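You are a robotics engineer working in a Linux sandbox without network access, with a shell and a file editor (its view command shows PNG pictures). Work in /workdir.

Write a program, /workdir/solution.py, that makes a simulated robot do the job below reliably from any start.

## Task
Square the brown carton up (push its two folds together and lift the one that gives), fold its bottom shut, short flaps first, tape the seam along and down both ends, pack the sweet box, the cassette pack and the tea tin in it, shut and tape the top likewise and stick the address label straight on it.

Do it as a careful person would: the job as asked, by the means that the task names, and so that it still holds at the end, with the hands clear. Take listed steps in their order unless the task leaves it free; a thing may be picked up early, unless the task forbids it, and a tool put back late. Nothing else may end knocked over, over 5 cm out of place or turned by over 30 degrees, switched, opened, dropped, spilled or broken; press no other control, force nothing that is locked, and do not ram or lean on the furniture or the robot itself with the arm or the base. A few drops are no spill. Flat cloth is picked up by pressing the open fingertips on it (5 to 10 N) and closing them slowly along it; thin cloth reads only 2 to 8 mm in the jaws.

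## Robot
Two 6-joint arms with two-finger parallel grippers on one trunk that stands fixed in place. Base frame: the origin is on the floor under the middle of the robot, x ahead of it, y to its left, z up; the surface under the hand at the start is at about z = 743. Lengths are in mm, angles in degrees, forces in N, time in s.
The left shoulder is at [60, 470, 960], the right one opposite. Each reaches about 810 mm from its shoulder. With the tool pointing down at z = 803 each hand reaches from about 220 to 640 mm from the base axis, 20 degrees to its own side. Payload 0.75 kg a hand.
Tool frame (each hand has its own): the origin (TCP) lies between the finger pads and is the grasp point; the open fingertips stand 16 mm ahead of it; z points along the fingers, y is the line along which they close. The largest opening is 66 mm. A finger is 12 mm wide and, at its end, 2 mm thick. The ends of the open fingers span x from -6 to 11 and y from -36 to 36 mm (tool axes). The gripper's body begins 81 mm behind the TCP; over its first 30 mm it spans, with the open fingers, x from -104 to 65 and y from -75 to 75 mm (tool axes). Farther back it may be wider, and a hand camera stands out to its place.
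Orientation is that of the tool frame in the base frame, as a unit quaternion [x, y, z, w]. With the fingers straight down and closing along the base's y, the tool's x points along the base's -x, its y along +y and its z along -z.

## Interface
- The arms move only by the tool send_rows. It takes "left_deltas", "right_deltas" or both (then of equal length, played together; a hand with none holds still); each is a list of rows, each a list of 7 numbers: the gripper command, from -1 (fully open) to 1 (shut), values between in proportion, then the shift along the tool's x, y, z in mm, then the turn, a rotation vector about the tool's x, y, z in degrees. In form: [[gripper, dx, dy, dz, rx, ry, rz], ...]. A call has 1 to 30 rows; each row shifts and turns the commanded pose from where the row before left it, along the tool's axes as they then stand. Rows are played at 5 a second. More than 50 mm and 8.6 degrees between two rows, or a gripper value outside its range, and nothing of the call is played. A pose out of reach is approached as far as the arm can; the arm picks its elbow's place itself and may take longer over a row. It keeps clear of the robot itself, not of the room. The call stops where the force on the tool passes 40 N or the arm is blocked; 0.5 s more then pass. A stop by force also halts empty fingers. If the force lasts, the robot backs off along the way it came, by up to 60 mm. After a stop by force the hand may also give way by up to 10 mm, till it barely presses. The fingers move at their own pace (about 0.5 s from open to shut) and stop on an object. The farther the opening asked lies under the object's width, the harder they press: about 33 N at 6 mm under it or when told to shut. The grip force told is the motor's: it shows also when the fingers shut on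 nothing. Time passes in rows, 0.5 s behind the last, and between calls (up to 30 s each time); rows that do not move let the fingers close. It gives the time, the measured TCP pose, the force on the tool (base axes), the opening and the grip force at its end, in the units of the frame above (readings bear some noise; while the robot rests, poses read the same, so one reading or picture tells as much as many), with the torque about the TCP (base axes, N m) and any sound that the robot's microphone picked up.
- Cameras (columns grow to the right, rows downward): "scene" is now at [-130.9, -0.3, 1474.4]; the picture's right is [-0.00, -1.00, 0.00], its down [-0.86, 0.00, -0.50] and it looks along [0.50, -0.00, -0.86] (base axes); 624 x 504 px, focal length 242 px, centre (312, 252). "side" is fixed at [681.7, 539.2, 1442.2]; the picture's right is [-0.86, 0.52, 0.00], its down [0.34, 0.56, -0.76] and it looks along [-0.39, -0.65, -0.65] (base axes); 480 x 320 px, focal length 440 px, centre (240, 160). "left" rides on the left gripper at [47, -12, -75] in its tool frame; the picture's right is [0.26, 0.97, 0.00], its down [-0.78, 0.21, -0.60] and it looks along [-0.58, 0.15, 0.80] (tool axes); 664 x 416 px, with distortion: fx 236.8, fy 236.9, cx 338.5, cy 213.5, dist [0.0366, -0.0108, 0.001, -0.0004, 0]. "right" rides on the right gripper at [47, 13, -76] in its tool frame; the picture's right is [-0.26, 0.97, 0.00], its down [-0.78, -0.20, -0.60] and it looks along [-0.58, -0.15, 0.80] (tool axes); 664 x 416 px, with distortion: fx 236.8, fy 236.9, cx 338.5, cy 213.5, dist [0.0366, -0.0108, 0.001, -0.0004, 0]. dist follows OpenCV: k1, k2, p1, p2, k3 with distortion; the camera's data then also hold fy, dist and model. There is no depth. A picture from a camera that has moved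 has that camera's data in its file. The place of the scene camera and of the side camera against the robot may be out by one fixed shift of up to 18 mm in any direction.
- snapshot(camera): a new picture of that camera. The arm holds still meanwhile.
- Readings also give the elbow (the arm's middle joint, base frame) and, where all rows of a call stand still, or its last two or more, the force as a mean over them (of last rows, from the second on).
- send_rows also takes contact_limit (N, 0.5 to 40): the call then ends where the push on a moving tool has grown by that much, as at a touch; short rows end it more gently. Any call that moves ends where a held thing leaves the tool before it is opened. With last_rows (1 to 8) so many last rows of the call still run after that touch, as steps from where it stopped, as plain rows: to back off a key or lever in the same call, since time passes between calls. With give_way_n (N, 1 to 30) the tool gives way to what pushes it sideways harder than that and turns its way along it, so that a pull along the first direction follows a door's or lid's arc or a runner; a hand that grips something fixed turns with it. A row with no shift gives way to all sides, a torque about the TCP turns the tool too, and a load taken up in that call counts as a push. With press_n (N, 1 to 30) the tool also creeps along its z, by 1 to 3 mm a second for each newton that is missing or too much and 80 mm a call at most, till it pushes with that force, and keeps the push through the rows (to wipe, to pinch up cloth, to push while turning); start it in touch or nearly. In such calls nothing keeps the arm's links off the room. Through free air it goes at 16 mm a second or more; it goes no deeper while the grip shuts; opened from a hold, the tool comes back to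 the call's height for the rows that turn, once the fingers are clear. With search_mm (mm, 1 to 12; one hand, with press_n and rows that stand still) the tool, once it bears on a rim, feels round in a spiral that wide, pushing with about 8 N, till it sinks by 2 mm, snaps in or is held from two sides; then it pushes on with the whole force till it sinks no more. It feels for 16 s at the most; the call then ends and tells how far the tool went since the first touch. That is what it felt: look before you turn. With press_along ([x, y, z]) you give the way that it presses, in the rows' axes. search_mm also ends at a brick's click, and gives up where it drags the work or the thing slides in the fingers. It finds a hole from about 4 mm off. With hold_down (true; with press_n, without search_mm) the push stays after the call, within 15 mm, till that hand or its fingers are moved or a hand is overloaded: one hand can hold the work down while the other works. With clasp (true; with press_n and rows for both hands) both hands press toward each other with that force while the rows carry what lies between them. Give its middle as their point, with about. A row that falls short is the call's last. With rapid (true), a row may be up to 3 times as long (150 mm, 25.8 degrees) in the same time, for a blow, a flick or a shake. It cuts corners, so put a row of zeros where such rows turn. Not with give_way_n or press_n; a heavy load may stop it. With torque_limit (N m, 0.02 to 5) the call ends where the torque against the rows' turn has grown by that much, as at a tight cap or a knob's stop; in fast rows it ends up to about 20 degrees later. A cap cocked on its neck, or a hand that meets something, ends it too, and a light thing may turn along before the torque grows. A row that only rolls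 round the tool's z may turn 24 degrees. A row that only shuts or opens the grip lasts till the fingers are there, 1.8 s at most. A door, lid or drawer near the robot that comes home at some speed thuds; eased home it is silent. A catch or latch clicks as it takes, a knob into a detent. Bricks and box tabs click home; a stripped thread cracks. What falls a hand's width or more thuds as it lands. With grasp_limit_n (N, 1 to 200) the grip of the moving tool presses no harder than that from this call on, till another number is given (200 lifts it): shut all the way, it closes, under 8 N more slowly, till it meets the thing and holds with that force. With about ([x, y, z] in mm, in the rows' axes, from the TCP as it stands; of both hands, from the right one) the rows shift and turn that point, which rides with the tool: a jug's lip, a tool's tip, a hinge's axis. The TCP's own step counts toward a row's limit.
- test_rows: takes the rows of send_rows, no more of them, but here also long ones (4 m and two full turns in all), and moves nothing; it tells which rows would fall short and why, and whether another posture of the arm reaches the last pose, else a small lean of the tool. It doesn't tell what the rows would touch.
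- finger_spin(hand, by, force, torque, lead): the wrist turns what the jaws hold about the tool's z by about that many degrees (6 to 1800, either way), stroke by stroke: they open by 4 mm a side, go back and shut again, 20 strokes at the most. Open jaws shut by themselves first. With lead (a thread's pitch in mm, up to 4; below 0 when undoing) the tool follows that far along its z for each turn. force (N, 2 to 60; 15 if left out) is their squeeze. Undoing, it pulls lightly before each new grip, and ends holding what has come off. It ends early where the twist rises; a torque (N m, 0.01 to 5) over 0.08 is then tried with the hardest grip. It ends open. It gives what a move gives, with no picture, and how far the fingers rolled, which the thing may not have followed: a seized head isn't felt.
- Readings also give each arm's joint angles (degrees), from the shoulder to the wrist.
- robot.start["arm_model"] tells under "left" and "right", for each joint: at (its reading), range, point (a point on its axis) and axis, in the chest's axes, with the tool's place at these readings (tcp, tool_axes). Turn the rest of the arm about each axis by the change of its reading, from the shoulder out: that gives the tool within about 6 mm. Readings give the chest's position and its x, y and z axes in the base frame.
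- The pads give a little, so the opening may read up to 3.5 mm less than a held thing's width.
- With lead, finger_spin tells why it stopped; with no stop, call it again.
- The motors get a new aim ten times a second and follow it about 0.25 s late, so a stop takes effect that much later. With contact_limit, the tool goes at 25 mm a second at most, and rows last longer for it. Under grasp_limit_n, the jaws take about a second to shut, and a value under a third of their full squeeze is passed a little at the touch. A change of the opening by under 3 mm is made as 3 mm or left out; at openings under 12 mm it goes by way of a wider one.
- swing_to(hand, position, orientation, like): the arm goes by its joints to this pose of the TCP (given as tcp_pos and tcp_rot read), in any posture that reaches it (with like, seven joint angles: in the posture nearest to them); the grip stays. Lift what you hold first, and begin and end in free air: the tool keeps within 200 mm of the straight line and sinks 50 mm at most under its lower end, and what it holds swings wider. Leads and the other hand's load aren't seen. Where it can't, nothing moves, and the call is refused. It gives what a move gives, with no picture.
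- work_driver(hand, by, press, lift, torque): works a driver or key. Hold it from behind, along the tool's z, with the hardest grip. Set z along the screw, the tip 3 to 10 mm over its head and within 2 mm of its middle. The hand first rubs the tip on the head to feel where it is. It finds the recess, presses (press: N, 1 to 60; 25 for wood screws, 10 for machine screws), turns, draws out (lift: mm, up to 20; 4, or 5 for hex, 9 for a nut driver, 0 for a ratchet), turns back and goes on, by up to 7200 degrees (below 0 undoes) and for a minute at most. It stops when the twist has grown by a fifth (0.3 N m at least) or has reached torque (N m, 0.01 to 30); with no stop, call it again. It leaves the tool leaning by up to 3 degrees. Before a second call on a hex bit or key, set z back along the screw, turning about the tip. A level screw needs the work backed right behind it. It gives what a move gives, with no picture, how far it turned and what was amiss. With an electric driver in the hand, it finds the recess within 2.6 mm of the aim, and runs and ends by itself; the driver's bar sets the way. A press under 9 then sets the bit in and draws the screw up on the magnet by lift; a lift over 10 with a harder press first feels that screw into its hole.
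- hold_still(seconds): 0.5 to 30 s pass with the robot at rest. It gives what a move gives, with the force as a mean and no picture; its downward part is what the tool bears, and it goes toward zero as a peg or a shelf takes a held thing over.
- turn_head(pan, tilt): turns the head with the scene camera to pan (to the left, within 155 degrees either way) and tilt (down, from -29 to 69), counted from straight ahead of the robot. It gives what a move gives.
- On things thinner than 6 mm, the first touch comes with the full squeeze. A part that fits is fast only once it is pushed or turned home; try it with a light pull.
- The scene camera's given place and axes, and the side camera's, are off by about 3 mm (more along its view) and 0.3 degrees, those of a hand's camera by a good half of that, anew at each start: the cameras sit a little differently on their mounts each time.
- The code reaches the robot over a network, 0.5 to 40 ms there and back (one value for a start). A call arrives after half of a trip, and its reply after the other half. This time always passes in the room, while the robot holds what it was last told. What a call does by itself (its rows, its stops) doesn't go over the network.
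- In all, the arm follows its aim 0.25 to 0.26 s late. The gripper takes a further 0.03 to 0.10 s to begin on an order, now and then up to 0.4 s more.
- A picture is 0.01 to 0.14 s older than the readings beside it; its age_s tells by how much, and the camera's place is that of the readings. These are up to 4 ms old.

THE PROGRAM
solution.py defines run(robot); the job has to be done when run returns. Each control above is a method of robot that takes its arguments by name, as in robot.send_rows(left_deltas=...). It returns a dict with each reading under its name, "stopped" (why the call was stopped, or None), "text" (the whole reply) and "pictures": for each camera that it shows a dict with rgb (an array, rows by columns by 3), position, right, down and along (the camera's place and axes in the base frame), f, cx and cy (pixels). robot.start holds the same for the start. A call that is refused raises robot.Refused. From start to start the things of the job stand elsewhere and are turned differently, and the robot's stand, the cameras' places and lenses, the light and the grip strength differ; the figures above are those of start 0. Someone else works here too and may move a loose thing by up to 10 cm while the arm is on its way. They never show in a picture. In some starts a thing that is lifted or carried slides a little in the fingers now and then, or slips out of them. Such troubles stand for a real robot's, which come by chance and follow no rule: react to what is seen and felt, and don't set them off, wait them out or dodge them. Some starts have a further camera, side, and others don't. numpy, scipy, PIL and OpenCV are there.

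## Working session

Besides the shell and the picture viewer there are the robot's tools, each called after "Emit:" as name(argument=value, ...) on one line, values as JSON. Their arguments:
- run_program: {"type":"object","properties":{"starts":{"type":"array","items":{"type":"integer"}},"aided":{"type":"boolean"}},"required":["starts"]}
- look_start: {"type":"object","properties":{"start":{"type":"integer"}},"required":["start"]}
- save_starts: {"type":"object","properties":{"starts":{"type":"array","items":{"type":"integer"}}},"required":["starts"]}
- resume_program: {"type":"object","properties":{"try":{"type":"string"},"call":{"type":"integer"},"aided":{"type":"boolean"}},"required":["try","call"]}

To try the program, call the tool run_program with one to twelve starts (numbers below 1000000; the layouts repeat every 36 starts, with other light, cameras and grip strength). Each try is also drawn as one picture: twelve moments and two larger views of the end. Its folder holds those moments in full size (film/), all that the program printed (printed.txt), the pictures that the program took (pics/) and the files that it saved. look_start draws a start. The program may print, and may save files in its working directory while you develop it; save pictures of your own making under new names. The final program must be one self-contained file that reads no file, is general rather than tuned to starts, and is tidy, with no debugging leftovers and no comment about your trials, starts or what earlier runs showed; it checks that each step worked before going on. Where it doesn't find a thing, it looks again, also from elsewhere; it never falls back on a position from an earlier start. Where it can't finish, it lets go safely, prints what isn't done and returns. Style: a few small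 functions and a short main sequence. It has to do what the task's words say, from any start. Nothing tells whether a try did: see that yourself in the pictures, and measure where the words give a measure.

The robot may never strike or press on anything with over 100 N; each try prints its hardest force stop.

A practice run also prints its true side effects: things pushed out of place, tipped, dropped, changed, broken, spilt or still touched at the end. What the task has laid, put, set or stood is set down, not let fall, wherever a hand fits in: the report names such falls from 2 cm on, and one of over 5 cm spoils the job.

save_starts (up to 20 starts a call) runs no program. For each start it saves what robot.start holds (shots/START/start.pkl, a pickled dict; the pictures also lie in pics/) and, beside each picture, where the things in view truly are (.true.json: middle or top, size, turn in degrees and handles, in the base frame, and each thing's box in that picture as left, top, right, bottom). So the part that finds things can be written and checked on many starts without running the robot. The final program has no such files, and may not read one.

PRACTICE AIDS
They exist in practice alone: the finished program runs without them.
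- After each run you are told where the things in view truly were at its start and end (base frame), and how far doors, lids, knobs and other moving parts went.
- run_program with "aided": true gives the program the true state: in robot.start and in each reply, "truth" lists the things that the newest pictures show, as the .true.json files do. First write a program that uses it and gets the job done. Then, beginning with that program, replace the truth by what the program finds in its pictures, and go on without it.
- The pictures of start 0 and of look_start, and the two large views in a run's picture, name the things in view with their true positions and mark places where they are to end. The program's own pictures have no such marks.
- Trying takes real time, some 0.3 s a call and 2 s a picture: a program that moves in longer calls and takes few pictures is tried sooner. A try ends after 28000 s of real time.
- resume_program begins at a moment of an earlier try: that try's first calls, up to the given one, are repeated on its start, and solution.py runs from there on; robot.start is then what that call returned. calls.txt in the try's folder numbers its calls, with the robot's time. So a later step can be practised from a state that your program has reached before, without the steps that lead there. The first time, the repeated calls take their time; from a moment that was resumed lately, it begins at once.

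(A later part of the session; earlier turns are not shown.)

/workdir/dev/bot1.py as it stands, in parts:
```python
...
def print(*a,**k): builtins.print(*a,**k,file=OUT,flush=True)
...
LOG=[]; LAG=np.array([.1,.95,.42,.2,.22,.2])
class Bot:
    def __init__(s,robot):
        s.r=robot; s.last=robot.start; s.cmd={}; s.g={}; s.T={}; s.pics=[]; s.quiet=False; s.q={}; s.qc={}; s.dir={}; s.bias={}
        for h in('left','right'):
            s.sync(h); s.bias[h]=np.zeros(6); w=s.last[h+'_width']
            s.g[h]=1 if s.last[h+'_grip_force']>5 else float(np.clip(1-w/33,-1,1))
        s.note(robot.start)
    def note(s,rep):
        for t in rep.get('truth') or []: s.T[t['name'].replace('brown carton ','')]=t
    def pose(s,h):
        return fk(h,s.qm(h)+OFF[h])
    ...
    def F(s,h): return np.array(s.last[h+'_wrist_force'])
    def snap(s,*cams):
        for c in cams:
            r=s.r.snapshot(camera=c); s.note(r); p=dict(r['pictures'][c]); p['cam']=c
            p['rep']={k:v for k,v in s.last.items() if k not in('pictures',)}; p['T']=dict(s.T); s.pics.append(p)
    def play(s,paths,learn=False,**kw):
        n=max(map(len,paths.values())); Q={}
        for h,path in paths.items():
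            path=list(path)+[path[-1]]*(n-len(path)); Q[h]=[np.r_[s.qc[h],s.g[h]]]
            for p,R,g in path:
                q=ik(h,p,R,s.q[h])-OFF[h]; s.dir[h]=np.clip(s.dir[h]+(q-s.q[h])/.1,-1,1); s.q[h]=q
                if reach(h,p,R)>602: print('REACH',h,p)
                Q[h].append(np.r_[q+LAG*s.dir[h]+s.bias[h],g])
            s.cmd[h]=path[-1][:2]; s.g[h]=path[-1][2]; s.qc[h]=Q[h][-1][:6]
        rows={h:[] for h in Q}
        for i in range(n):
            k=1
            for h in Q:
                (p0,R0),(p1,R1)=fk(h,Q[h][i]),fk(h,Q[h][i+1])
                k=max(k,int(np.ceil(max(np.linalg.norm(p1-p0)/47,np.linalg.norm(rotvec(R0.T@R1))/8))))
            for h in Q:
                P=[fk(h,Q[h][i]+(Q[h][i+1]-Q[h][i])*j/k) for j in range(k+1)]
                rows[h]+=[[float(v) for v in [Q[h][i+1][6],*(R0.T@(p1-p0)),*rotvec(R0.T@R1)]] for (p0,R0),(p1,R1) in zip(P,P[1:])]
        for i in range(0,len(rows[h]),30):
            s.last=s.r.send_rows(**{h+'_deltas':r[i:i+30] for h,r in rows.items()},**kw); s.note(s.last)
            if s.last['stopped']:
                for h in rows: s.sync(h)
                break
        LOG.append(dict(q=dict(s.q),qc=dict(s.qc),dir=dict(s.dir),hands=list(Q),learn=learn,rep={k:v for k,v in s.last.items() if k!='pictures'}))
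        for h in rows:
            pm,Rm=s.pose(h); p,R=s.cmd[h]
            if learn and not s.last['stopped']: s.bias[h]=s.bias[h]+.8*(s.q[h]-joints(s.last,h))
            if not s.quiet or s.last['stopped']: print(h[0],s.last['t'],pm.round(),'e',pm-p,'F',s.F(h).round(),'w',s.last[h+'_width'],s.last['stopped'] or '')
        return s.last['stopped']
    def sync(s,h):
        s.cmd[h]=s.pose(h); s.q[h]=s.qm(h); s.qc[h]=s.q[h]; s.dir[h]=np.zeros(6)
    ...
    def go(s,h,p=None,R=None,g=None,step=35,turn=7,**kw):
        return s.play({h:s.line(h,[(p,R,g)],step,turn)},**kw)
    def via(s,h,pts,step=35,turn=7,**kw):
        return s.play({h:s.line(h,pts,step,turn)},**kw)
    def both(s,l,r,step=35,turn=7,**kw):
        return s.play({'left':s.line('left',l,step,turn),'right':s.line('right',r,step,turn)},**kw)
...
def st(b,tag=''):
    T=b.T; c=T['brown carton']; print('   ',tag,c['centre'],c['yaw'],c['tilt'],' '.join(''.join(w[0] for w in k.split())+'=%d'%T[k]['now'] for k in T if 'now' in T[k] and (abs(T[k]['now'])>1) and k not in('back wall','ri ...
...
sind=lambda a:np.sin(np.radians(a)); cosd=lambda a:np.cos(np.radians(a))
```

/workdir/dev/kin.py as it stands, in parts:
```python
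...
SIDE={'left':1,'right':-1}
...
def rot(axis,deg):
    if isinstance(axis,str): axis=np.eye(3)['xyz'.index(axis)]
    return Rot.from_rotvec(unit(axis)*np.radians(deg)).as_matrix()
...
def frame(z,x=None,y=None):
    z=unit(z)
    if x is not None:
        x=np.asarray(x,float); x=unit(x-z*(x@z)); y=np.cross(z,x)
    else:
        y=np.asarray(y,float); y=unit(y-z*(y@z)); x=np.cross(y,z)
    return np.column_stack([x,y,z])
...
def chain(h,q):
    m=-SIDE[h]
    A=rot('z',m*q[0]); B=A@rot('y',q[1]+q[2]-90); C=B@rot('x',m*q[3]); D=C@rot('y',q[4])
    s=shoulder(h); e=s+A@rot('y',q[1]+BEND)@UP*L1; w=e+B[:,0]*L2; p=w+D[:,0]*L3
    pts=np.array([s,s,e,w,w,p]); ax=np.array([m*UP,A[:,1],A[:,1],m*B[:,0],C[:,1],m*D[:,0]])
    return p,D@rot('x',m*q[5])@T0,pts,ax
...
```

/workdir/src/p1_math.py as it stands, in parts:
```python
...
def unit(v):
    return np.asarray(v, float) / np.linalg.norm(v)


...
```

```bash
cd /workdir && python3 - <<'E'
s=open('dev/bot1.py').read()
s=s.replace("s.bias={}\n","s.bias={}; s.push={h:np.zeros(3) for h in SIDE}; s.pushed=dict(s.push)\n",1)
s=s.replace("            for p,R,g in path:\n","            for i,(p,R,g) in enumerate(path):\n")
s=s.replace("Q[h].append(np.r_[q+LAG*s.dir[h]+s.bias[h],g])","pp,_,pts,ax=chain(h,q); F=s.pushed[h]+(s.push[h]-s.pushed[h])*min(1,(i+1)/min(n,4))\n                Q[h].append(np.r_[q+LAG*s.dir[h]+s.bias[h]+GIVE*(np.cross(ax,(pp-pts)/1000)@F),g])")
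s=s.replace("s.qc[h]=Q[h][-1][:6]\n","s.qc[h]=Q[h][-1][:6]; s.pushed[h]=s.push[h]\n")
s=s.replace("LOG=[];","GIVE=np.array([.39,.36,.2,.9,.25,2.5]); LOG=[];")
s=s.replace("for h in rows: s.sync(h)","for h in SIDE: s.sync(h); s.push[h]=s.pushed[h]=np.zeros(3)")
open('dev/bot1.py','w').write(s)
E
cat > dev/e_thr.py <<'E'
def main(b):
    b.quiet=True
    b.snap('scene'); T=b.T; st(b)
    z=743
    def fr():
        global u,v,w,f
        c=np.array([*T['brown carton']['centre'][:2],z]); C=rot('z',T['brown carton']['yaw'])
        u,v,w=C.T; f=lambda *a:c+C@a
    def tl(p,t,g): R=frame(sind(t)*u-cosd(t)*w,x=-v); return p-R@[2,33 if g<0 else -2,16],R,g
    def tr(p,t,g): R=frame(-sind(t)*u-cosd(t)*w,x=-v); return p-R@[2,-33 if g<0 else 2,16],R,g
    def tipz(h,y=0): p,R=b.pose(h); d=p+R@[2,y,16]-f(0,0,0); return np.array([d@u,d@v,d@w])
    for lt,lg,rt,g,zr,F in[(27,1,18,-1,3,15),(27,1,18,-1,3,25),(27,1,18,-1,3,32),(27,1,40,1,9,32),(27,1,5,1,4,32),(20,-1,18,-1,3,20),(20,-1,18,-1,3,32),(20,-1,5,1,4,30),(5,1,5,1,4,30)]:
        fr(); print('=====',lt,lg,rt,g,zr,F)
        b.both([tl(f(-123,0,60),lt,lg),tl(f(-123,0,25),lt,lg)],[tr(f(274,0,60),rt,g),tr(f(274,0,25),rt,g)],learn=True)
        b.both([tl(f(-123,0,3),lt,lg),tl(f(-110,0,3),lt,lg)],[tr(f(274,0,zr),rt,g),tr(f(260,0,zr),rt,g)],step=8)
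        b.push={'left':u*F,'right':-u*F}; e=3*(g<0)+3*(lg<0)
        b.both([tl(f(-110,0,3),lt,lg)]*3,[tr(f(260-e,0,zr),rt,g)]*3,step=8); fr()
        o=[tipz('left',33 if lg<0 else -2),tipz('right',-33 if g<0 else 2),b.F('left').round(),b.F('right').round()]
        for zz in(6,12,18):
            if b.both([(None,)],[(b.cmd['right'][0]+w*6,)],step=8): break
            o.append((T['left wall']['now'],T['brown carton']['centre'][2]-745))
            if T['left wall']['now']>4: break
        print(*o,b.F('left').round(),b.F('right').round())
        b.push={'left':u*0,'right':-u*0}
        b.both([tl(f(-115,0,3),lt,lg),tl(f(-123,0,3),lt,lg)],[tr(f(262,0,zr),rt,g),tr(f(274,0,zr),rt,g)],step=8); st(b)
E
./mk dev/e_thr.py
```

```text
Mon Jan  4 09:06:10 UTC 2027
```

Emit:
resume_program(try="010_start11", call=18, aided=true)

```text
start 11: the program ran to its end; ended at 96 s after 54 calls; force stops 5, the hardest at 48 N; side effects: pc gun is still touched; picture: runs/014_start11/film.png
truly, at the start (base frame, mm): brown carton middle [380.0, 9.0, 745.0], turned -91.0 degrees; sweet box middle [442.0, 231.0, 761.0], turned -141.0 degrees; brown carton inside top [333.0, 9.0, 821.0], turned -91.0 degrees; cassette pack middle [306.0, 297.0, 778.0], turned -71.0 degrees; tea tin middle [585.0, 190.0, 778.0], turned 13.0 degrees; address label middle [552.0, 307.0, 818.0], turned -89.0 degrees; brown carton front bottom flap middle [289.0, 10.0, 745.0], turned to 0.0 degrees (shut 90.0, open 0.0); label feeder middle [590.0, 308.0, 780.0], turned -89.0 degrees; brown carton left bottom flap middle [293.0, 45.0, 751.0], turned to 0.0 degrees (shut 90.0, open 0.0); brown carton back bottom flap middle [287.0, -140.0, 754.0], turned to 0.0 degrees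 (shut 90.0, open 0.0); brown carton left wall middle [381.0, 44.0, 751.0], turned to 2.0 degrees (shut 90.0, open 0.0); brown carton back wall middle [378.0, -141.0, 754.0], turned to 178.0 degrees (shut 90.0, open 0.0); brown carton left top flap middle [468.0, 43.0, 751.0], turned to 0.0 degrees (shut 90.0, open 0.0); brown carton front top flap middle [472.0, 8.0, 745.0], turned to 0.0 degrees (shut 90.0, open 0.0); brown carton back top flap middle [470.0, -142.0, 754.0], turned to 0.0 degrees (shut 90.0, open 0.0)
truly, at the end (base frame, mm): brown carton middle [489.0, -60.0, 745.0], turned -73.0 degrees; sweet box middle [440.0, 418.0, 761.0], turned -180.0 degrees; brown carton inside top [444.0, -74.0, 821.0], turned -73.0 degrees; cassette pack middle [304.0, 401.0, 778.0], turned -90.0 degrees; tea tin middle [585.0, 190.0, 778.0], turned 13.0 degrees; address label middle [552.0, 307.0, 818.0], turned -89.0 degrees; brown carton left wall middle [479.0, -27.0, 753.0], turned to 3.5 degrees (shut 90.0, open 0.0); brown carton right wall middle [543.0, -238.0, 749.0], turned to 3.5 degrees (shut 90.0, open 0.0); red tape gun middle [498.0, -404.0, 772.0], turned -5.0 degrees; brown carton left top flap middle [563.0, -1.0, 753.0], turned to -0.1 degrees (shut 90.0, open 0.0); brown carton back wall middle [533.0, -204.0, 758.0], turned to 176.5 degrees (shut 90.0, open 0.0); brown carton left bottom flap middle [395.0, -52.0, 753.0], turned to -0.1 degrees (shut 90.0, open 0.0); brown carton front top flap middle [577.0, -34.0, 745.0], turned to 0.3 degrees (shut 90.0, open 0.0); brown carton back top flap middle [620.0, -177.0, 758.0], turned to -0.2 degrees (shut 90.0, open 0.0); brown carton front bottom flap middle [402.0, -87.0, 745.0], turned to 0.5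 degrees (shut 90.0, open 0.0); brown carton back bottom flap middle [445.0, -230.0, 758.0], turned to 0.1 degrees (shut 90.0, open 0.0)
truly, parts that move: brown carton front bottom flap turns from 90 (shut) to 0 (open) degrees: 0 at the start, 0 to 0.6 on the way, 0.5 at the end; brown carton left bottom flap turns from 90 (shut) to 0 (open) degrees: 0 at the start, -0.1 to 0 on the way, -0.1 at the end; brown carton back bottom flap turns from 90 (shut) to 0 (open) degrees: 0 at the start, 0 to 0.2 on the way, 0.1 at the end; brown carton left wall turns from 90 (shut) to 0 (open) degrees: 2 at the start, 2 to 29.4 on the way, 3.5 at the end; brown carton back wall turns from 90 (shut) to 0 (open) degrees: 178 at the start, 150.6 to 178 on the way, 176.5 at the end; brown carton left top flap turns from 90 (shut) to 0 (open) degrees: 0 at the start, -0.1 to 0.1 on the way, -0.1 at the end; brown carton front top flap turns from 90 (shut) to 0 (open) degrees: 0 at the start, 0 to 0.9 on the way, 0.3 at the end; brown carton back top flap turns from 90 (shut) to 0 (open) degrees: 0 at the start, -0.3 to 0.3 on the way, -0.2 at the end
```

```bash
cd /workdir && ./last 4 0.6 1 16
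```

```text
runs/014_start11
 [380.0, 9.0, 745.0] -91.0 0 lw=2
===== 27 1 18 -1 3 15
[-109.6 1.4 4.4] [258. -0.1 4. ] [-2. 20. 4.] [ -5. -20. 2.] (2.0, 1.0) (2.0, 2.0) (2.0, 4.0) [-4. 19. 4.] [ -1. -16. -4.]
 [380.0, 13.0, 745.0] -90.0 0 lw=2
===== 27 1 18 -1 3 25
[-108.6 0.9 4. ] [258.6 3.4 4.8] [-5. 29. 2.] [ -1. -27. 1.] (3.1, 0.0) (5.6, 0.0) [-4. 32. 7.] [ 1. -28. -3.]
 [375.0, 18.0, 745.0] -90.0 0 lw=2
===== 27 1 18 -1 3 32
[-108.9 -2.1 2.6] [257.5 0.9 3.9] [-3. 37. 3.] [ -4. -39. 2.] (2.0, 1.0) (2.0, 3.0) (2.0, 5.0) [-2. 35. 1.] [ 1. -32. -4.]
 [376.0, 30.0, 745.0] -90.0 0 lw=2
===== 27 1 40 1 9 32
[-108.1 -0.3 4. ] [258.7 -5.3 7.9] [-2. 31. 2.] [ -3. -31. 2.] (2.0, 2.0) (2.0, 4.0) (2.0, 6.0) [-2. 32. 1.] [ 3. -29. -4.]
 [376.0, 30.0, 751.0] -89.0 0 lw=2
===== 27 1 5 1 4 32
[-108.8 -1.1 4. ] [261.7 -2.7 2.9] [-4. 35. 2.] [ -2. -35. -0.] (4.0, 1.0) (6.5, 1.0) [-4. 34. 1.] [ 0. -31. -2.]
 [382.0, 46.0, 745.0] -89.0 0 lw=2
===== 20 -1 18 -1 3 20
l 68.9 [407. 193. 800.] e [0. 0. 0.] F [ 2. 3. -4.] w 64.7 stopped in row 5 (right hand): the force on the tool passed its limit at 48 N (the readings are from after the stop); the commanded pose is now the measured one
r 68.9 [ 395. -243. 798.] e [0. 0. 0.] F [ 1. -4. -4.] w 65.0 stopped in row 5 (right hand): the force on the tool passed its limit at 48 N (the readings are from after the stop); the commanded pose is now the measured one
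l 70.8 [408. 198. 769.] e [0. 0. 0.] F [ 1. 2. -1.] w 65.0 stopped in row 8 (right hand): the force on the tool passed its limit at 40 N (the readings are from after the stop); the commanded pose is now the measured one
r 70.8 [ 405. -247. 772.] e [0. 0. 0.] F [ 2. -4. -2.] w 65.1 stopped in row 8 (right hand): the force on the tool passed its limit at 40 N (the readings are from after the stop); the commanded pose is now the measured one
l 73.0 [397. 165. 769.] e [0. 0. 0.] F [0. 0. 8.] w 61.7 stopped in row 8 (right hand): the force on the tool passed its limit at 43 N (the readings are from after the stop); the commanded pose is now the measured one
r 73.0 [ 396. -213. 771.] e [0. 0. 0.] F [-2. -5. 5.] w 65.9 stopped in row 8 (right hand): the force on the tool passed its limit at 43 N (the readings are from after the stop); the commanded pose is now the measured one
[-171.5 -2.9 0.3] [259.7 -24.1 3.3] [0. 0. 8.] [-2. -5. 5.] (5.3, 8.0) [ 0. 3. 15.] [ 2. -4. -3.]
l 75.0 [400. 161. 769.] e [0. 0. 0.] F [-7. 11. 17.] w 65.8 stopped in row 4 (left hand): the force on the tool passed its limit at 48 N (the readings are from after the stop); the commanded pose is now the measured one
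r 75.0 [ 412. -220. 771.] e [0. 0. 0.] F [ 7. -0. 5.] w 65.9 stopped in row 4 (left hand): the force on the tool passed its limit at 48 N (the readings are from after the stop); the commanded pose is now the measured one
 [413.0, 14.0, 753.0] -85.0 4 lw=4
===== 20 -1 18 -1 3 32
l 79.8 [401. 95. 771.] e [0. 0. 0.] F [-1. 1. 1.] w 65.9 stopped in row 3 (left hand): the force on the tool passed its limit at 40 N (the readings are from after the stop); the commanded pose is now the measured one
r 79.8 [ 438. -215. 774.] e [0. 0. 0.] F [-1. -2. 0.] w 65.9 stopped in row 3 (left hand): the force on the tool passed its limit at 40 N (the readings are from after the stop); the commanded pose is now the measured one
[-111. -28.5 1.3] [253.1 -25.2 5.4] [-1. 1. 1.] [-1. -2. 0.] (6.0, 1.0) [-5. 15. 0.] [ 0. -11. -2.]
 [459.0, 12.0, 745.0] -83.0 0 lw=6
===== 20 -1 5 1 4 30
[-107.8 -24.4 8.3] [186.3 -37. 15. ] [-2. 9. -2.] [ 0. -7. 6.] (4.4, 8.0) [-2. 2. -1.] [ 1. 1. -3.]
 [494.0, -55.0, 748.0] -74.0 2 lw=2
===== 5 1 5 1 4 30
[-111.2 -0.5 5.3] [263. 4.3 4.5] [-10. 29. 0.] [ 9. -27. 2.] (4.1, 1.0) [-11. 31. 0.] [ 11. -27. -2.]
 [489.0, -60.0, 745.0] -73.0 0 lw=3
(1496, 302)
```

```bash
cd /workdir && cat > dev/e_thr.py <<'E'
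def main(b):
    b.quiet=True
    b.snap('scene'); T=b.T; st(b)
    z=743
    def fr():
        global u,v,w,f
        c=np.array([*T['brown carton']['centre'][:2],z]); C=rot('z',T['brown carton']['yaw'])
        u,v,w=C.T; f=lambda *a:c+C@a
    def tl(p,t,g=1): R=frame(sind(t)*u-cosd(t)*w,x=-v); return p-R@[2,-2,16],R,g
    def tr(p,t,g=1): R=frame(-sind(t)*u-cosd(t)*w,x=-v); return p-R@[2,2,16],R,g
    def tipz(h,y=0): p,R=b.pose(h); d=p+R@[2,y,16]-f(0,0,0); return np.array([d@u,d@w])
    for lt,zl,rt,zr in[(40,3,12,4),(40,4.5,12,4),(40,1.5,12,4),(40,3,40,10),(40,3,40,11.5),(30,3,20,4),(20,3,12,4),(40,3,0,4)]:
        fr(); print('=====',lt,zl,rt,zr)
        b.both([tl(f(-123,0,60),lt),tl(f(-123,0,25),lt)],[tr(f(274,0,60),rt),tr(f(274,0,25),rt)],learn=True)
        for F in(12,18,24,30):
            fr(); b.both([tl(f(-123,0,zl),lt),tl(f(-110,0,zl),lt)],[tr(f(274,0,zr),rt),tr(f(260,0,zr),rt)],step=8)
            b.push={'left':u*F,'right':-u*F}
            b.both([tl(f(-107,0,zl),lt)]*3,[tr(f(262,0,zr),rt)]*3,step=8); fr()
            o=[F,tipz('left',-2),tipz('right',2)]
            for zz in(6,12,18):
                if b.both([(None,)],[(b.cmd['right'][0]+w*6,)],step=8): break
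                o.append((T['left wall']['now'],int(T['brown carton']['centre'][2]-745)))
                if T['left wall']['now']>4: break
            print(*o,b.F('left')[1].round(),b.F('right')[1].round()); ok=T['left wall']['now']>4
            b.push={'left':u*0,'right':-u*0}
            b.both([tl(f(-115,0,zl),lt),tl(f(-123,0,zl),lt)],[tr(f(262,0,zr),rt),tr(f(274,0,zr),rt)],step=8)
            if ok: break
        st(b)
E
./mk dev/e_thr.py
```

```text
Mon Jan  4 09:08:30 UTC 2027
```

Emit:
resume_program(try="010_start11", call=18, aided=true)

```text
start 11: the program ran to its end; ended at 179 s after 141 calls; force stops 0; side effects: carton is still touched; picture: runs/015_start11/film.png
truly, at the start (base frame, mm): brown carton middle [380.0, 9.0, 745.0], turned -91.0 degrees; sweet box middle [442.0, 231.0, 761.0], turned -141.0 degrees; brown carton inside top [333.0, 9.0, 821.0], turned -91.0 degrees; cassette pack middle [306.0, 297.0, 778.0], turned -71.0 degrees; tea tin middle [585.0, 190.0, 778.0], turned 13.0 degrees; address label middle [552.0, 307.0, 818.0], turned -89.0 degrees; brown carton front bottom flap middle [289.0, 10.0, 745.0], turned to 0.0 degrees (shut 90.0, open 0.0); label feeder middle [590.0, 308.0, 780.0], turned -89.0 degrees; brown carton left bottom flap middle [293.0, 45.0, 751.0], turned to 0.0 degrees (shut 90.0, open 0.0); brown carton back bottom flap middle [287.0, -140.0, 754.0], turned to 0.0 degrees (shut 90.0, open 0.0); brown carton left wall middle [381.0, 44.0, 751.0], turned to 2.0 degrees (shut 90.0, open 0.0); brown carton back wall middle [378.0, -141.0, 754.0], turned to 178.0 degrees (shut 90.0, open 0.0); brown carton left top flap middle [468.0, 43.0, 751.0], turned to 0.0 degrees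 (shut 90.0, open 0.0); brown carton front top flap middle [472.0, 8.0, 745.0], turned to 0.0 degrees (shut 90.0, open 0.0); brown carton back top flap middle [470.0, -142.0, 754.0], turned to 0.0 degrees (shut 90.0, open 0.0)
truly, at the end (base frame, mm): brown carton middle [361.0, 86.0, 745.0], turned -84.0 degrees; sweet box middle [440.0, 418.0, 761.0], turned -180.0 degrees; brown carton inside top [314.0, 81.0, 822.0], turned -84.0 degrees; cassette pack middle [304.0, 401.0, 778.0], turned -90.0 degrees; tea tin middle [585.0, 190.0, 778.0], turned 13.0 degrees; address label middle [552.0, 307.0, 818.0], turned -89.0 degrees; brown carton left wall middle [358.0, 121.0, 752.0], turned to 2.0 degrees (shut 90.0, open 0.0); brown carton right wall middle [379.0, -98.0, 747.0], turned to 2.0 degrees (shut 90.0, open 0.0); brown carton left top flap middle [445.0, 129.0, 752.0], turned to 0.1 degrees (shut 90.0, open 0.0); brown carton left bottom flap middle [271.0, 112.0, 752.0], turned to 0.2 degrees (shut 90.0, open 0.0); brown carton back wall middle [376.0, -63.0, 754.0], turned to 178.0 degrees (shut 90.0, open 0.0); brown carton front top flap middle [452.0, 95.0, 745.0], turned to 0.3 degrees (shut 90.0, open 0.0); brown carton front bottom flap middle [270.0, 77.0, 745.0], turned to 0.2 degrees (shut 90.0, open 0.0); brown carton back top flap middle [467.0, -54.0, 754.0], turned to 0.1 degrees (shut 90.0, open 0.0); brown carton back bottom flap middle [285.0, -72.0, 753.0], turned to 0.5 degrees (shut 90.0, open 0.0); red tape gun middle [490.0, -345.0, 772.0], turned 27.0 degrees
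truly, parts that move: brown carton front bottom flap turns from 90 (shut) to 0 (open) degrees: 0 at the start, 0 to 0.2 on the way, 0.2 at the end; brown carton left bottom flap turns from 90 (shut) to 0 (open) degrees: 0 at the start, 0 to 0.3 on the way, 0.2 at the end; brown carton back bottom flap turns from 90 (shut) to 0 (open) degrees: 0 at the start, 0 to 0.5 on the way, 0.5 at the end; brown carton left wall turns from 90 (shut) to 0 (open) degrees: 2 at the start, 2 to 8.7 on the way, 2 at the end; brown carton back wall turns from 90 (shut) to 0 (open) degrees: 178 at the start, 171.3 to 178 on the way, 178 at the end; brown carton left top flap turns from 90 (shut) to 0 (open) degrees: 0 at the start, -0.1 to 0.2 on the way, 0.1 at the end; brown carton front top flap turns from 90 (shut) to 0 (open) degrees: 0 at the start, 0 to 0.6 on the way, 0.3 at the end; brown carton back top flap turns from 90 (shut) to 0 (open) degrees: 0 at the start, 0 to 0.5 on the way, 0.1 at the end
```

```bash
cd /workdir && ./last 4 0.6 1 16
```

```text
runs/015_start11
 [380.0, 9.0, 745.0] -91.0 0 lw=2
===== 40 3 12 4
12 [-109.8 3.5] [260.6 3.7] (2.0, 2) (2.0, 3) (2.0, 5) 16.0 -12.0
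18 [-109.5 3.8] [260.4 4.1] (2.2, 1) (6.7, 0) 20.0 -15.0
 [375.0, 14.0, 745.0] -90.0 0 lw=2
===== 40 4.5 12 4
12 [-109.6 3. ] [260.5 3.7] (2.0, 1) (2.0, 3) (2.0, 5) 14.0 -11.0
18 [-109.1 3.4] [260.9 3.4] (2.0, 1) (2.0, 3) (8.7, 0) 19.0 -17.0
 [378.0, 17.0, 745.0] -90.0 0 lw=2
===== 40 1.5 12 4
12 [-109.5 2.3] [261.1 3. ] (2.0, 1) (2.0, 3) (2.0, 5) 15.0 -12.0
18 [-109.4 2.4] [260.4 3.3] (2.0, 1) (2.0, 3) (2.0, 5) 23.0 -18.0
24 [-108.5 2.5] [260.6 3.8] (2.0, 1) (2.0, 3) (2.0, 5) 29.0 -25.0
30 [-108.7 2.6] [260.7 2.8] (2.0, 2) (2.0, 4) (2.0, 6) 32.0 -29.0
 [380.0, 42.0, 745.0] -88.0 0 lw=2
===== 40 3 40 10
12 [-109.7 3.7] [258.9 8.2] (2.0, 0) (2.0, 2) (2.0, 4) 14.0 -10.0
18 [-109.8 4.1] [257.3 7.6] (2.0, 1) (2.0, 3) (2.0, 5) 20.0 -15.0
24 [-108.8 3.8] [258.3 7.7] (2.0, 1) (2.0, 3) (2.0, 5) 24.0 -19.0
30 [-108.9 4.6] [257.9 7.7] (4.9, 0) 30.0 -25.0
 [376.0, 48.0, 745.0] -87.0 0 lw=2
===== 40 3 40 11.5
12 [-110.2 2.9] [259. 9.1] (2.0, 1) (2.0, 3) (2.0, 5) 13.0 -9.0
18 [-109.9 3.3] [258.3 10.3] (3.4, 0) (5.8, 0) 19.0 -14.0
 [375.0, 47.0, 745.0] -87.0 0 lw=2
===== 30 3 20 4
12 [-108.8 2.4] [259.8 3.6] (2.0, 1) (2.0, 3) (2.0, 4) 12.0 -10.0
18 [-109.3 2.9] [258.8 3.4] (2.0, 1) (2.0, 3) (2.0, 5) 19.0 -15.0
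24 [-108.9 4.6] [258.8 3.6] (3.9, 0) (6.4, 0) 26.0 -21.0
 [370.0, 46.0, 745.0] -87.0 0 lw=2
===== 20 3 12 4
12 [-109.3 2.5] [260.4 3.3] (2.0, 1) (2.0, 3) (2.0, 5) 13.0 -11.0
18 [-109. 2.8] [260.8 3.3] (3.5, 0) (6.3, 0) 21.0 -16.0
 [368.0, 48.0, 745.0] -87.0 0 lw=2
===== 40 3 0 4
12 [-109.5 2.3] [262.5 3.9] (2.0, 1) (2.0, 3) (2.0, 5) 15.0 -13.0
18 [-109.8 2.2] [262.2 4.5] (2.0, 1) (2.0, 2) (2.0, 5) 19.0 -18.0
24 [-108.7 2.6] [262.5 4. ] (2.0, 1) (2.0, 3) (2.0, 5) 26.0 -24.0
30 [-108.4 2.4] [263.4 2.6] (2.0, 2) (2.0, 4) (2.0, 6) 35.0 -32.0
 [361.0, 86.0, 745.0] -84.0 0 lw=2
(1496, 302)
```

```bash
cd /workdir && cat > dev/e_thr.py <<'E'
def main(b):
    b.quiet=True
    b.snap('scene'); T=b.T; st(b)
    z=743
    def fr():
        global u,v,w,f
        c=np.array([*T['brown carton']['centre'][:2],z]); C=rot('z',T['brown carton']['yaw'])
        u,v,w=C.T; f=lambda *a:c+C@a
    def tl(p,t,g=1): R=frame(sind(t)*u-cosd(t)*w,x=-v); return p-R@[2,-2,16],R,g
    def tr(p,t,g=1): R=frame(-sind(t)*u-cosd(t)*w,x=-v); return p-R@[2,2,16],R,g
    def tipz(h,y=0): p,R=b.pose(h); d=p+R@[2,y,16]-f(0,0,0); return np.array([d@u,d@w])
    for F,l0,l1,r0,r1,zl in[(18,8,32,12,12,1.5),(18,32,8,12,12,1.5),(25,8,32,12,12,1.5),(25,32,8,12,12,1.5),(22,20,20,4,28,1.5),(22,20,20,28,4,1.5),(22,16,16,4,28,1.5),(22,24,24,4,28,1.5),(22,40,40,4,28,1.5),(14,8,32,15,15,1.5)]:
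        fr(); print('=====',F,l0,l1,r0,r1); lt,rt,zr=l0,r0,4
        b.both([tl(f(-123,0,60),lt),tl(f(-123,0,25),lt)],[tr(f(274,0,60),rt),tr(f(274,0,25),rt)],learn=True)
        b.both([tl(f(-123,0,zl),lt),tl(f(-110,0,zl),lt)],[tr(f(274,0,zr),rt),tr(f(260,0,zr),rt)],step=8)
        b.push={'left':u*F,'right':-u*F}
        b.both([tl(f(-105,0,zl),lt)]*3,[tr(f(264,0,zr),rt)]*3,step=8)
        o=[tipz('left',-2),tipz('right',2)]
        for lt,rt in zip(np.linspace(l0,l1,9),np.linspace(r0,r1,9)):
            if b.both([tl(f(-105,0,zl),lt)],[tr(f(264,0,zr+14),rt)],step=8): break
            o.append((int(lt),int(rt),T['left wall']['now'],int(T['brown carton']['centre'][2]-745)))
            if T['left wall']['now']>4: break
        print(*o[:2],*o[2:][-2:],b.F('left')[1].round(),b.F('right')[1].round())
        b.push={'left':u*0,'right':-u*0}
        b.both([tl(f(-115,0,zl),lt),tl(f(-128,0,zl),lt)],[tr(f(262,0,zr),rt),tr(f(278,0,zr),rt)],step=8)
    st(b)
E
./mk dev/e_thr.py
```

```text
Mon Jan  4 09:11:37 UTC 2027
```

Emit:
resume_program(try="010_start11", call=18, aided=true)

```text
start 11: the program ran to its end; ended at 127 s after 93 calls; force stops 0; side effects: none; picture: runs/016_start11/film.png
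truly, at the start (base frame, mm): brown carton middle [380.0, 9.0, 745.0], turned -91.0 degrees; sweet box middle [442.0, 231.0, 761.0], turned -141.0 degrees; brown carton inside top [333.0, 9.0, 821.0], turned -91.0 degrees; cassette pack middle [306.0, 297.0, 778.0], turned -71.0 degrees; tea tin middle [585.0, 190.0, 778.0], turned 13.0 degrees; address label middle [552.0, 307.0, 818.0], turned -89.0 degrees; brown carton front bottom flap middle [289.0, 10.0, 745.0], turned to 0.0 degrees (shut 90.0, open 0.0); label feeder middle [590.0, 308.0, 780.0], turned -89.0 degrees; brown carton left bottom flap middle [293.0, 45.0, 751.0], turned to 0.0 degrees (shut 90.0, open 0.0); brown carton back bottom flap middle [287.0, -140.0, 754.0], turned to 0.0 degrees (shut 90.0, open 0.0); brown carton left wall middle [381.0, 44.0, 751.0], turned to 2.0 degrees (shut 90.0, open 0.0); brown carton back wall middle [378.0, -141.0, 754.0], turned to 178.0 degrees (shut 90.0, open 0.0); brown carton left top flap middle [468.0, 43.0, 751.0], turned to 0.0 degrees (shut 90.0, open 0.0); brown carton front top flap middle [472.0, 8.0, 745.0], turned to 0.0 degrees (shut 90.0, open 0.0); brown carton back top flap middle [470.0, -142.0, 754.0], turned to 0.0 degrees (shut 90.0, open 0.0)
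truly, at the end (base frame, mm): brown carton middle [366.0, 132.0, 745.0], turned -82.0 degrees; sweet box middle [440.0, 418.0, 761.0], turned -180.0 degrees; brown carton inside top [320.0, 125.0, 821.0], turned -82.0 degrees; cassette pack middle [304.0, 401.0, 778.0], turned -90.0 degrees; tea tin middle [585.0, 190.0, 778.0], turned 13.0 degrees; address label middle [552.0, 307.0, 818.0], turned -89.0 degrees; brown carton right wall middle [392.0, -52.0, 747.0], turned to 2.0 degrees (shut 90.0, open 0.0); brown carton left wall middle [361.0, 166.0, 751.0], turned to 2.0 degrees (shut 90.0, open 0.0); brown carton left top flap middle [448.0, 179.0, 751.0], turned to 0.1 degrees (shut 90.0, open 0.0); brown carton back wall middle [387.0, -17.0, 754.0], turned to 178.0 degrees (shut 90.0, open 0.0); brown carton left bottom flap middle [275.0, 154.0, 751.0], turned to 0.2 degrees (shut 90.0, open 0.0); brown carton front top flap middle [457.0, 144.0, 745.0], turned to 0.2 degrees (shut 90.0, open 0.0); brown carton back top flap middle [478.0, -4.0, 754.0], turned to -0.2 degrees (shut 90.0, open 0.0); brown carton back bottom flap middle [297.0, -29.0, 754.0], turned to 0.3 degrees (shut 90.0, open 0.0); brown carton front bottom flap middle [276.0, 119.0, 745.0], turned to 0.2 degrees (shut 90.0, open 0.0); red tape gun middle [490.0, -345.0, 772.0], turned 27.0 degrees
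truly, parts that move: brown carton front bottom flap turns from 90 (shut) to 0 (open) degrees: 0 at the start, 0 to 0.3 on the way, 0.2 at the end; brown carton left bottom flap turns from 90 (shut) to 0 (open) degrees: 0 at the start, 0 to 0.3 on the way, 0.2 at the end; brown carton back bottom flap turns from 90 (shut) to 0 (open) degrees: 0 at the start, 0 to 0.3 on the way, 0.3 at the end; brown carton left wall turns from 90 (shut) to 0 (open) degrees: 2 at the start, 2 to 7.7 on the way, 2 at the end; brown carton back wall turns from 90 (shut) to 0 (open) degrees: 178 at the start, 172.4 to 178 on the way, 178 at the end; brown carton left top flap turns from 90 (shut) to 0 (open) degrees: 0 at the start, -0.1 to 0.2 on the way, 0.1 at the end; brown carton front top flap turns from 90 (shut) to 0 (open) degrees: 0 at the start, 0 to 0.6 on the way, 0.2 at the end; brown carton back top flap turns from 90 (shut) to 0 (open) degrees: 0 at the start, -0.4 to 0 on the way, -0.2 at the end
```

```bash
cd /workdir && ./last 4 0.6 1 16
```

```text
runs/016_start11
 [380.0, 9.0, 745.0] -91.0 0 lw=2
===== 18 8 32 12 12
[-106.7 4.5] [263.6 3.8] (23, 12, 2.1, 4) (26, 12, 7.1, 0) 17.0 -19.0
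===== 18 32 8 12 12
[-106.9 2. ] [262.9 3.4] (29, 12, 2.0, 4) (26, 12, 7.2, 0) 20.0 -16.0
===== 25 8 32 12 12
[-108.2 1.9] [262.3 3.7] (20, 12, 2.1, 4) (23, 12, 7.7, 0) 24.0 -26.0
===== 25 32 8 12 12
[-107.2 2.5] [261.7 3.8] (29, 12, 2.0, 4) (26, 12, 7.1, 0) 28.0 -23.0
===== 22 20 20 4 28
[-107.9 2.8] [263. 2.9] (20, 4, 7.2, 1) 24.0 -20.0
===== 22 20 20 28 4
[-106.1 3.6] [262.1 3.7] (20, 22, 2.0, 5) (20, 19, 6.5, 1) 24.0 -22.0
===== 22 16 16 4 28
[-108.6 2.2] [264. 2.4] (16, 25, 2.0, 4) (16, 28, 2.0, 5) 26.0 -21.0
===== 22 24 24 4 28
[-108.2 1.9] [263. 3.4] (24, 4, 5.6, 0) 27.0 -22.0
===== 22 40 40 4 28
[-107.8 2.4] [263.2 3.3] (40, 25, 2.0, 5) (40, 28, 2.0, 5) 26.0 -20.0
===== 14 8 32 15 15
[-108.9 0.8] [261.6 3.2] (29, 15, 2.0, 3) (32, 15, 2.0, 3) 13.0 -12.0
 [366.0, 132.0, 745.0] -82.0 0 lw=2
(1496, 302)
```

```bash
cd /workdir
cat > dev/e_sq.py <<'E'
def main(b):
    b.quiet=True
    b.snap('scene'); T=b.T; st(b)
    z=743
    def fr():
        global u,v,w,f
        c=np.array([*T['brown carton']['centre'][:2],z]); C=rot('z',T['brown carton']['yaw'])
        u,v,w=C.T; f=lambda *a:c+C@a
    def tl(p,t,g=1): R=frame(sind(t)*u-cosd(t)*w,x=-v); return p-R@[2,-2,16],R,g
    def tr(p,t,g=1): R=frame(-sind(t)*u-cosd(t)*w,x=-v); return p-R@[2,5.5,8],R,g
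    fr(); lt,rt,zl,zr=23,12,1.5,12
    b.both([tl(f(-123,0,60),lt),tl(f(-123,0,25),lt)],[tr(f(274,0,60),rt),tr(f(274,0,30),rt)],learn=True)
    b.both([tl(f(-123,0,zl),lt),tl(f(-110,0,zl),lt)],[tr(f(274,0,zr),rt),tr(f(260,0,zr),rt)],step=8)
    b.push={'left':u*25,'right':-u*25}
    b.both([tl(f(-105,0,zl),lt)]*3,[tr(f(263,0,zr),rt)]*3,step=8)
    b.both([tl(f(-105,0,zl),t) for t in(23,23,20,18,20,23,26,29,26,23)],[tr(f(263,0,zr+14),rt)],step=8); st(b)
    b.quiet=False
    for a in(15,25,35,50,65,80,90):
        d=unit([220+150*cosd(a),0,150*sind(a)]); F=np.interp(a,[8,25,50],[25,15,8])*(d[0]*u+d[2]*w)
        b.push={'left':F*[1,1,0],'right':-F}
        if b.both([tl(f(-107,0,zl),np.interp(a,[10,90],[23,45]))],[tr(f(112+150*cosd(a),0,5+150*sind(a)),np.interp(a,[8,90],[12,45]))],step=8): break
        st(b)
    b.snap('side','left','right')
    b.push={'left':u*0,'right':u*0}
    b.both([tl(f(-170,0,30),45)],[tr(f(114+150*cosd(a),0,5+150*sind(a)),45) for a in(80,70,60,50)]+[tr(f(240,0,200),20)],step=10); st(b)
    b.note(b.r.hold_still(seconds=10)); st(b)
    for top in(100,110,120,130):
        fr(); a0=T['left wall']['now']; R=frame(-w-.3*u,x=-v); P=lambda a,h=0:(f(80+150*cosd(a),0,7+150*sind(a)+h)-R@[2,0,16],R)
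        b.quiet=True
        b.via('right',[P(a0,50),P(a0,20)],learn=True); b.go('right',*P(a0),step=8); b.push['right']=-w*8; b.quiet=False
        b.via('right',[P(a) for a in np.linspace(a0,top,12)]); st(b)
        b.via('right',[P(a) for a in np.linspace(top,top-15,3)]); b.push['right']=w*0; b.go('right',*P(top-15,40),step=8); st(b,'free')
        if T['left wall']['now']>87: break
    b.note(b.r.hold_still(seconds=30)); st(b)
    b.snap('side','scene')
E
./mk dev/e_sq.py
```

```text
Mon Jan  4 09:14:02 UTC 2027
```

Emit:
resume_program(try="010_start11", call=18, aided=true)

```text
start 11: the program ran to its end; ended at 125 s after 40 calls; force stops 0; side effects: none; picture: runs/017_start11/film.png
truly, at the start (base frame, mm): brown carton middle [380.0, 9.0, 745.0], turned -91.0 degrees; sweet box middle [442.0, 231.0, 761.0], turned -141.0 degrees; brown carton inside top [333.0, 9.0, 821.0], turned -91.0 degrees; cassette pack middle [306.0, 297.0, 778.0], turned -71.0 degrees; tea tin middle [585.0, 190.0, 778.0], turned 13.0 degrees; address label middle [552.0, 307.0, 818.0], turned -89.0 degrees; brown carton front bottom flap middle [289.0, 10.0, 745.0], turned to 0.0 degrees (shut 90.0, open 0.0); label feeder middle [590.0, 308.0, 780.0], turned -89.0 degrees; brown carton left bottom flap middle [293.0, 45.0, 751.0], turned to 0.0 degrees (shut 90.0, open 0.0); brown carton back bottom flap middle [287.0, -140.0, 754.0], turned to 0.0 degrees (shut 90.0, open 0.0); brown carton left wall middle [381.0, 44.0, 751.0], turned to 2.0 degrees (shut 90.0, open 0.0); brown carton back wall middle [378.0, -141.0, 754.0], turned to 178.0 degrees (shut 90.0, open 0.0); brown carton left top flap middle [468.0, 43.0, 751.0], turned to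 0.0 degrees (shut 90.0, open 0.0); brown carton front top flap middle [472.0, 8.0, 745.0], turned to 0.0 degrees (shut 90.0, open 0.0); brown carton back top flap middle [470.0, -142.0, 754.0], turned to 0.0 degrees (shut 90.0, open 0.0)
truly, at the end (base frame, mm): sweet box middle [440.0, 418.0, 761.0], turned -180.0 degrees; brown carton inside top [335.0, 66.0, 821.0], turned -91.0 degrees; cassette pack middle [304.0, 401.0, 778.0], turned -90.0 degrees; tea tin middle [585.0, 190.0, 778.0], turned 13.0 degrees; address label middle [552.0, 307.0, 818.0], turned -89.0 degrees; brown carton left wall middle [383.0, 106.0, 777.0], turned to 22.1 degrees (shut 90.0, open 0.0); brown carton left top flap middle [470.0, 104.0, 777.0], turned to -0.0 degrees (shut 90.0, open 0.0); brown carton left bottom flap middle [296.0, 108.0, 777.0], turned to -0.0 degrees (shut 90.0, open 0.0); brown carton back wall middle [379.0, -74.0, 805.0], turned to 157.9 degrees (shut 90.0, open 0.0); brown carton front bottom flap middle [291.0, 67.0, 745.0], turned to 0.2 degrees (shut 90.0, open 0.0); brown carton back top flap middle [470.0, -76.0, 805.0], turned to 0.0 degrees (shut 90.0, open 0.0); brown carton back bottom flap middle [287.0, -72.0, 805.0], turned to 0.0 degrees (shut 90.0, open 0.0); brown carton right wall middle [378.0, -115.0, 773.0], turned to 22.1 degrees (shut 90.0, open 0.0); brown carton right top flap middle [465.0, -117.0, 773.0], turned to -0.0 degrees (shut 90.0, open 0.0); brown carton right bottom flap middle [290.0, -113.0, 773.0], turned to -0.1 degrees (shut 90.0, open 0.0); label feeder middle [590.0, 308.0, 780.0], turned -89.0 degrees
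truly, parts that move: brown carton front bottom flap turns from 90 (shut) to 0 (open) degrees: 0 at the start, 0 to 0.3 on the way, 0.2 at the end; brown carton left bottom flap turns from 90 (shut) to 0 (open) degrees: 0 at the start, 0 to 0 on the way, -0 at the end; brown carton back bottom flap turns from 90 (shut) to 0 (open) degrees: 0 at the start, 0 to 0 on the way, 0 at the end; brown carton left wall turns from 90 (shut) to 0 (open) degrees: 2 at the start, 2 to 68.5 on the way, 22.1 at the end; brown carton back wall turns from 90 (shut) to 0 (open) degrees: 178 at the start, 111.5 to 178 on the way, 157.9 at the end; brown carton left top flap turns from 90 (shut) to 0 (open) degrees: 0 at the start, 0 to 0 on the way, -0 at the end; brown carton front top flap turns from 90 (shut) to 0 (open) degrees: 0 at the start, 0 to 0.3 on the way, 0.3 at the end; brown carton back top flap turns from 90 (shut) to 0 (open) degrees: 0 at the start, 0 to 0 on the way, 0 at the end
```

```bash
cd /workdir && ./last 3 0.7 2 16
```

```text
runs/017_start11
 [380.0, 9.0, 745.0] -91.0 0 lw=2
 [380.0, 4.0, 745.0] -91.0 0 lw=7
l 36.0 [388. 123. 761.] e [ 3.6 -1.8 3.1] F [ 6. 20. 1.] w 0.0 
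r 36.0 [ 379. -256. 794.] e [ 2.1 -0.5 1. ] F [ 4. -23. 1.] w 0.0 
 [381.0, 5.0, 745.0] -91.0 0 lw=14
l 37.4 [388. 124. 761.] e [ 4.3 -0.8 2.8] F [ 4. 14. -2.] w 0.0 
r 37.4 [ 379. -248. 819.] e [ 1.3 -0.9 1.8] F [ 2. -16. 3.] w 0.0 
 [381.0, 6.0, 745.0] -91.0 0 lw=24
l 38.7 [388. 126. 760.] e [ 4.3 -0.1 2.7] F [ 1. 12. 3.] w 0.0 
r 38.7 [ 380. -235. 843.] e [ 1.8 -1. 3.9] F [ -3. -15. 4.] w 0.0 
 [382.0, 6.0, 745.0] -91.0 0 lw=35
l 40.3 [389. 127. 759.] e [4.5 0.9 2.3] F [1. 9. 2.] w 0.0 
r 40.3 [ 381. -208. 873.] e [ 2.7 -0. 5.7] F [-0. -9. 4.] w 0.0 
 [382.0, 6.0, 745.0] -91.0 0 lw=50
l 41.9 [386. 125. 758.] e [ 2. -2.7 2. ] F [ 1. 2. -0.] w 0.0 
r 41.9 [ 377. -172. 893.] e [-1.8 3.8 5.5] F [-3. -4. 0.] w 0.0 
 [379.0, 2.0, 746.0] -91.0 1 lw=68
l 43.4 [386. 124. 758.] e [ 1.9 -4.3 2.9] F [1. 1. 1.] w 0.0 
r 43.4 [ 376. -136. 894.] e [-3.3 2.7 -3.7] F [-4. -4. 1.] w 0.0 
 [380.0, 3.0, 773.0] -91.0 14 lw=63
l 44.8 [387. 127. 756.] e [ 2.9 -1.6 1.2] F [ 1. 2. -1.] w 0.0 
r 44.8 [ 379. -113. 896.] e [-0.6 -0.3 -3.4] F [-4. -8. 2.] w 0.0 
 [381.0, 13.0, 791.0] -90.0 25 lw=50
l 49.6 [388. 191. 784.] e [ 2.5 -0.4 1. ] F [ 5. -2. -4.] w 0.0 
r 49.6 [ 377. -240. 949.] e [-1. -0.6 0.2] F [-0. -1. -4.] w 0.0 
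 [381.0, 13.0, 791.0] -90.0 25 lw=22
 [381.0, 13.0, 791.0] -90.0 25 lw=22
r 65.7 [380. -51. 890.] e [ -3.2 -5.1 -22.9] F [-3. -5. -0.] w 0.0 
 [381.0, 13.0, 791.0] -90.0 25 lw=22
r 66.9 [378. -87. 893.] e [ -4.6 -2. -22.1] F [ 4. 5. -0.] w 0.0 
r 68.4 [381. -83. 948.] e [-2.2 1.8 -6.6] F [-1. 0. -2.] w 0.0 
 free [381.0, 13.0, 791.0] -90.0 25 lw=22
r 74.4 [380. -26. 881.] e [ -3.1 -6.2 -25.1] F [-2. -6. -1.] w 0.0 
 [381.0, 13.0, 791.0] -90.0 25 lw=22
r 75.5 [379. -62. 889.] e [ -4.2 -3.6 -25.9] F [ 5. 5. -1.] w 0.0 
r 77.1 [382. -59. 945.] e [ -1.3 -0.6 -10. ] F [-0. -1. -3.] w 0.0 
 free [381.0, 13.0, 791.0] -90.0 25 lw=22
r 83.0 [380. -4. 868.] e [ -3. -7. -26.9] F [-5. -6. -0.] w 0.0 
 [381.0, 13.0, 791.0] -90.0 25 lw=22
r 84.2 [379. -36. 881.] e [ -4. -3.4 -28.9] F [ 5. 6. -1.] w 0.0 
r 85.7 [381. -32. 939.] e [ -2.3 0.4 -10.9] F [-1. 0. -4.] w 0.0 
 free [381.0, 13.0, 791.0] -90.0 25 lw=22
r 91.8 [380. 16. 852.] e [ -3.5 -8.7 -27.8] F [-5. -7. -0.] w 0.0 
 [381.0, 13.0, 791.0] -90.0 25 lw=22
r 92.9 [378. -13. 870.] e [ -5.1 -5. -31.2] F [ 5. 8. -1.] w 0.0 
r 94.5 [381. -9. 929.] e [ -2.5 -0.4 -12.6] F [-0. -0. -3.] w 0.0 
 free [381.0, 13.0, 791.0] -90.0 25 lw=22
 [381.0, 13.0, 791.0] -90.0 25 lw=22
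(1392, 704)
```

View /workdir/v/a.png

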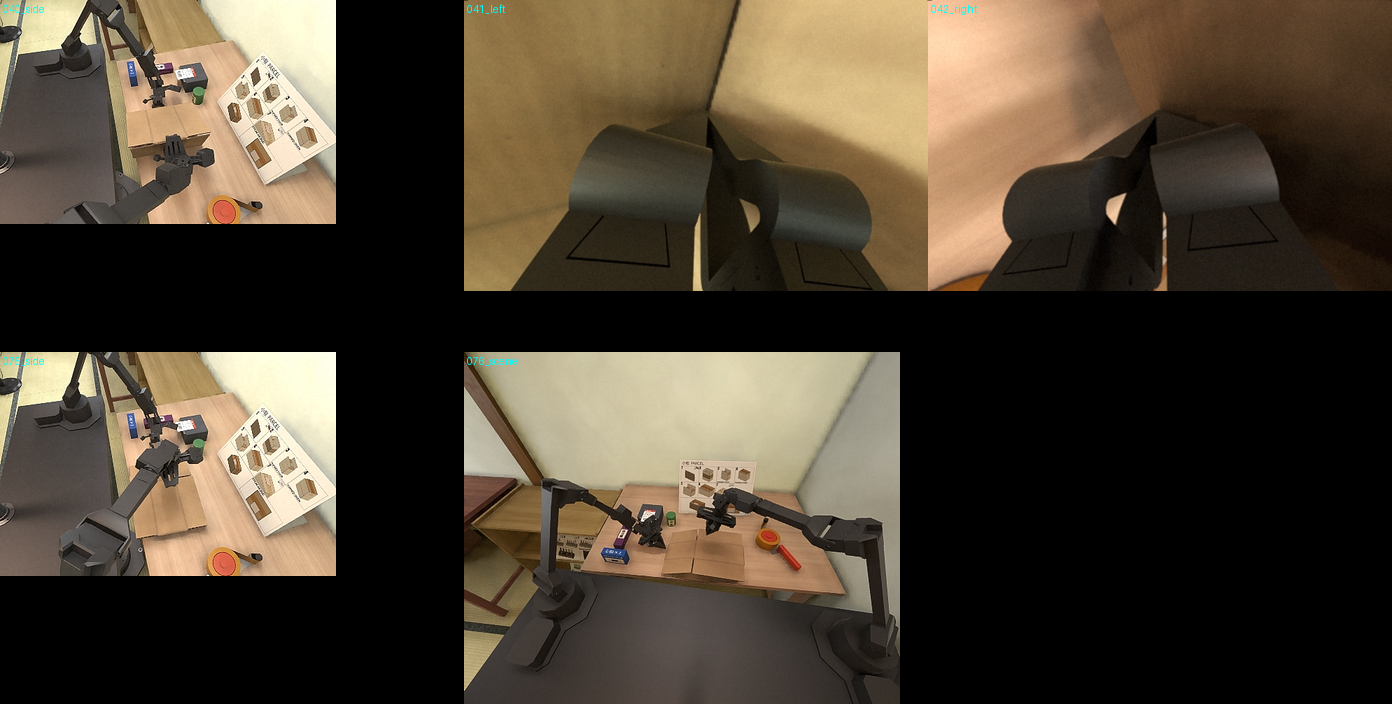

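```bash
cd /workdir && cat > dev/e_sq.py <<'E'
def main(b):
    b.quiet=True
    b.snap('scene'); T=b.T; st(b)
    z=743
    def fr():
        global u,v,w,f
        c=np.array([*T['brown carton']['centre'][:2],z]); C=rot('z',T['brown carton']['yaw'])
        u,v,w=C.T; f=lambda *a:c+C@a
    def tl(p,t,g=1): R=frame(sind(t)*u-cosd(t)*w,x=-v); return p-R@[2,-2,16],R,g
    def tr(p,t,g=1): R=frame(-sind(t)*u-cosd(t)*w,x=-v); return p-R@[2,5.5,8],R,g
    fr(); lt,rt,zl,zr=23,12,1.5,12
    b.both([tl(f(-123,0,60),lt),tl(f(-123,0,25),lt)],[tr(f(274,0,60),rt),tr(f(274,0,30),rt)],learn=True)
    b.both([tl(f(-123,0,zl),lt),tl(f(-110,0,zl),lt)],[tr(f(274,0,zr),rt),tr(f(260,0,zr),rt)],step=8)
    b.push={'left':u*25,'right':-u*25}
    b.both([tl(f(-105,0,zl),lt)]*3,[tr(f(263,0,zr),rt)]*3,step=8)
    b.both([tl(f(-105,0,zl),t) for t in(23,23,20,18,20,23,26,29,26,23)],[tr(f(263,0,zr+14),rt)],step=8); st(b)
    def arc(a):
        d=unit([220+150*cosd(a),0,150*sind(a)]); F=np.interp(a,[8,25,50],[25,15,8])*(d[0]*u+d[2]*w)
        b.push={'left':F*[1,1,0],'right':-F-np.interp(a,[25,60],[0,3])*w}
        b.both([tl(f(-107,0,zl),np.interp(a,[10,95],[23,49]))],[tr(f(112+150*cosd(a),0,5+150*sind(a)),np.interp(a,[8,90],[12,4]))],step=12)
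        print(a,b.F('left'),b.F('right'),end=''); st(b)
    for a in(15,25,35,50,65,80,90,100): arc(a)
    b.snap('side','left','right')
    for a in(90,80,70,60): arc(a)
    b.push={'left':u*0,'right':u*0}
    b.both([tl(f(-170,0,30),45)],[tr(f(240,0,200),10)],step=10); st(b)
    b.note(b.r.hold_still(seconds=10)); st(b)
E
./mk dev/e_sq.py
```

```text
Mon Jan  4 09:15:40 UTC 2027
```

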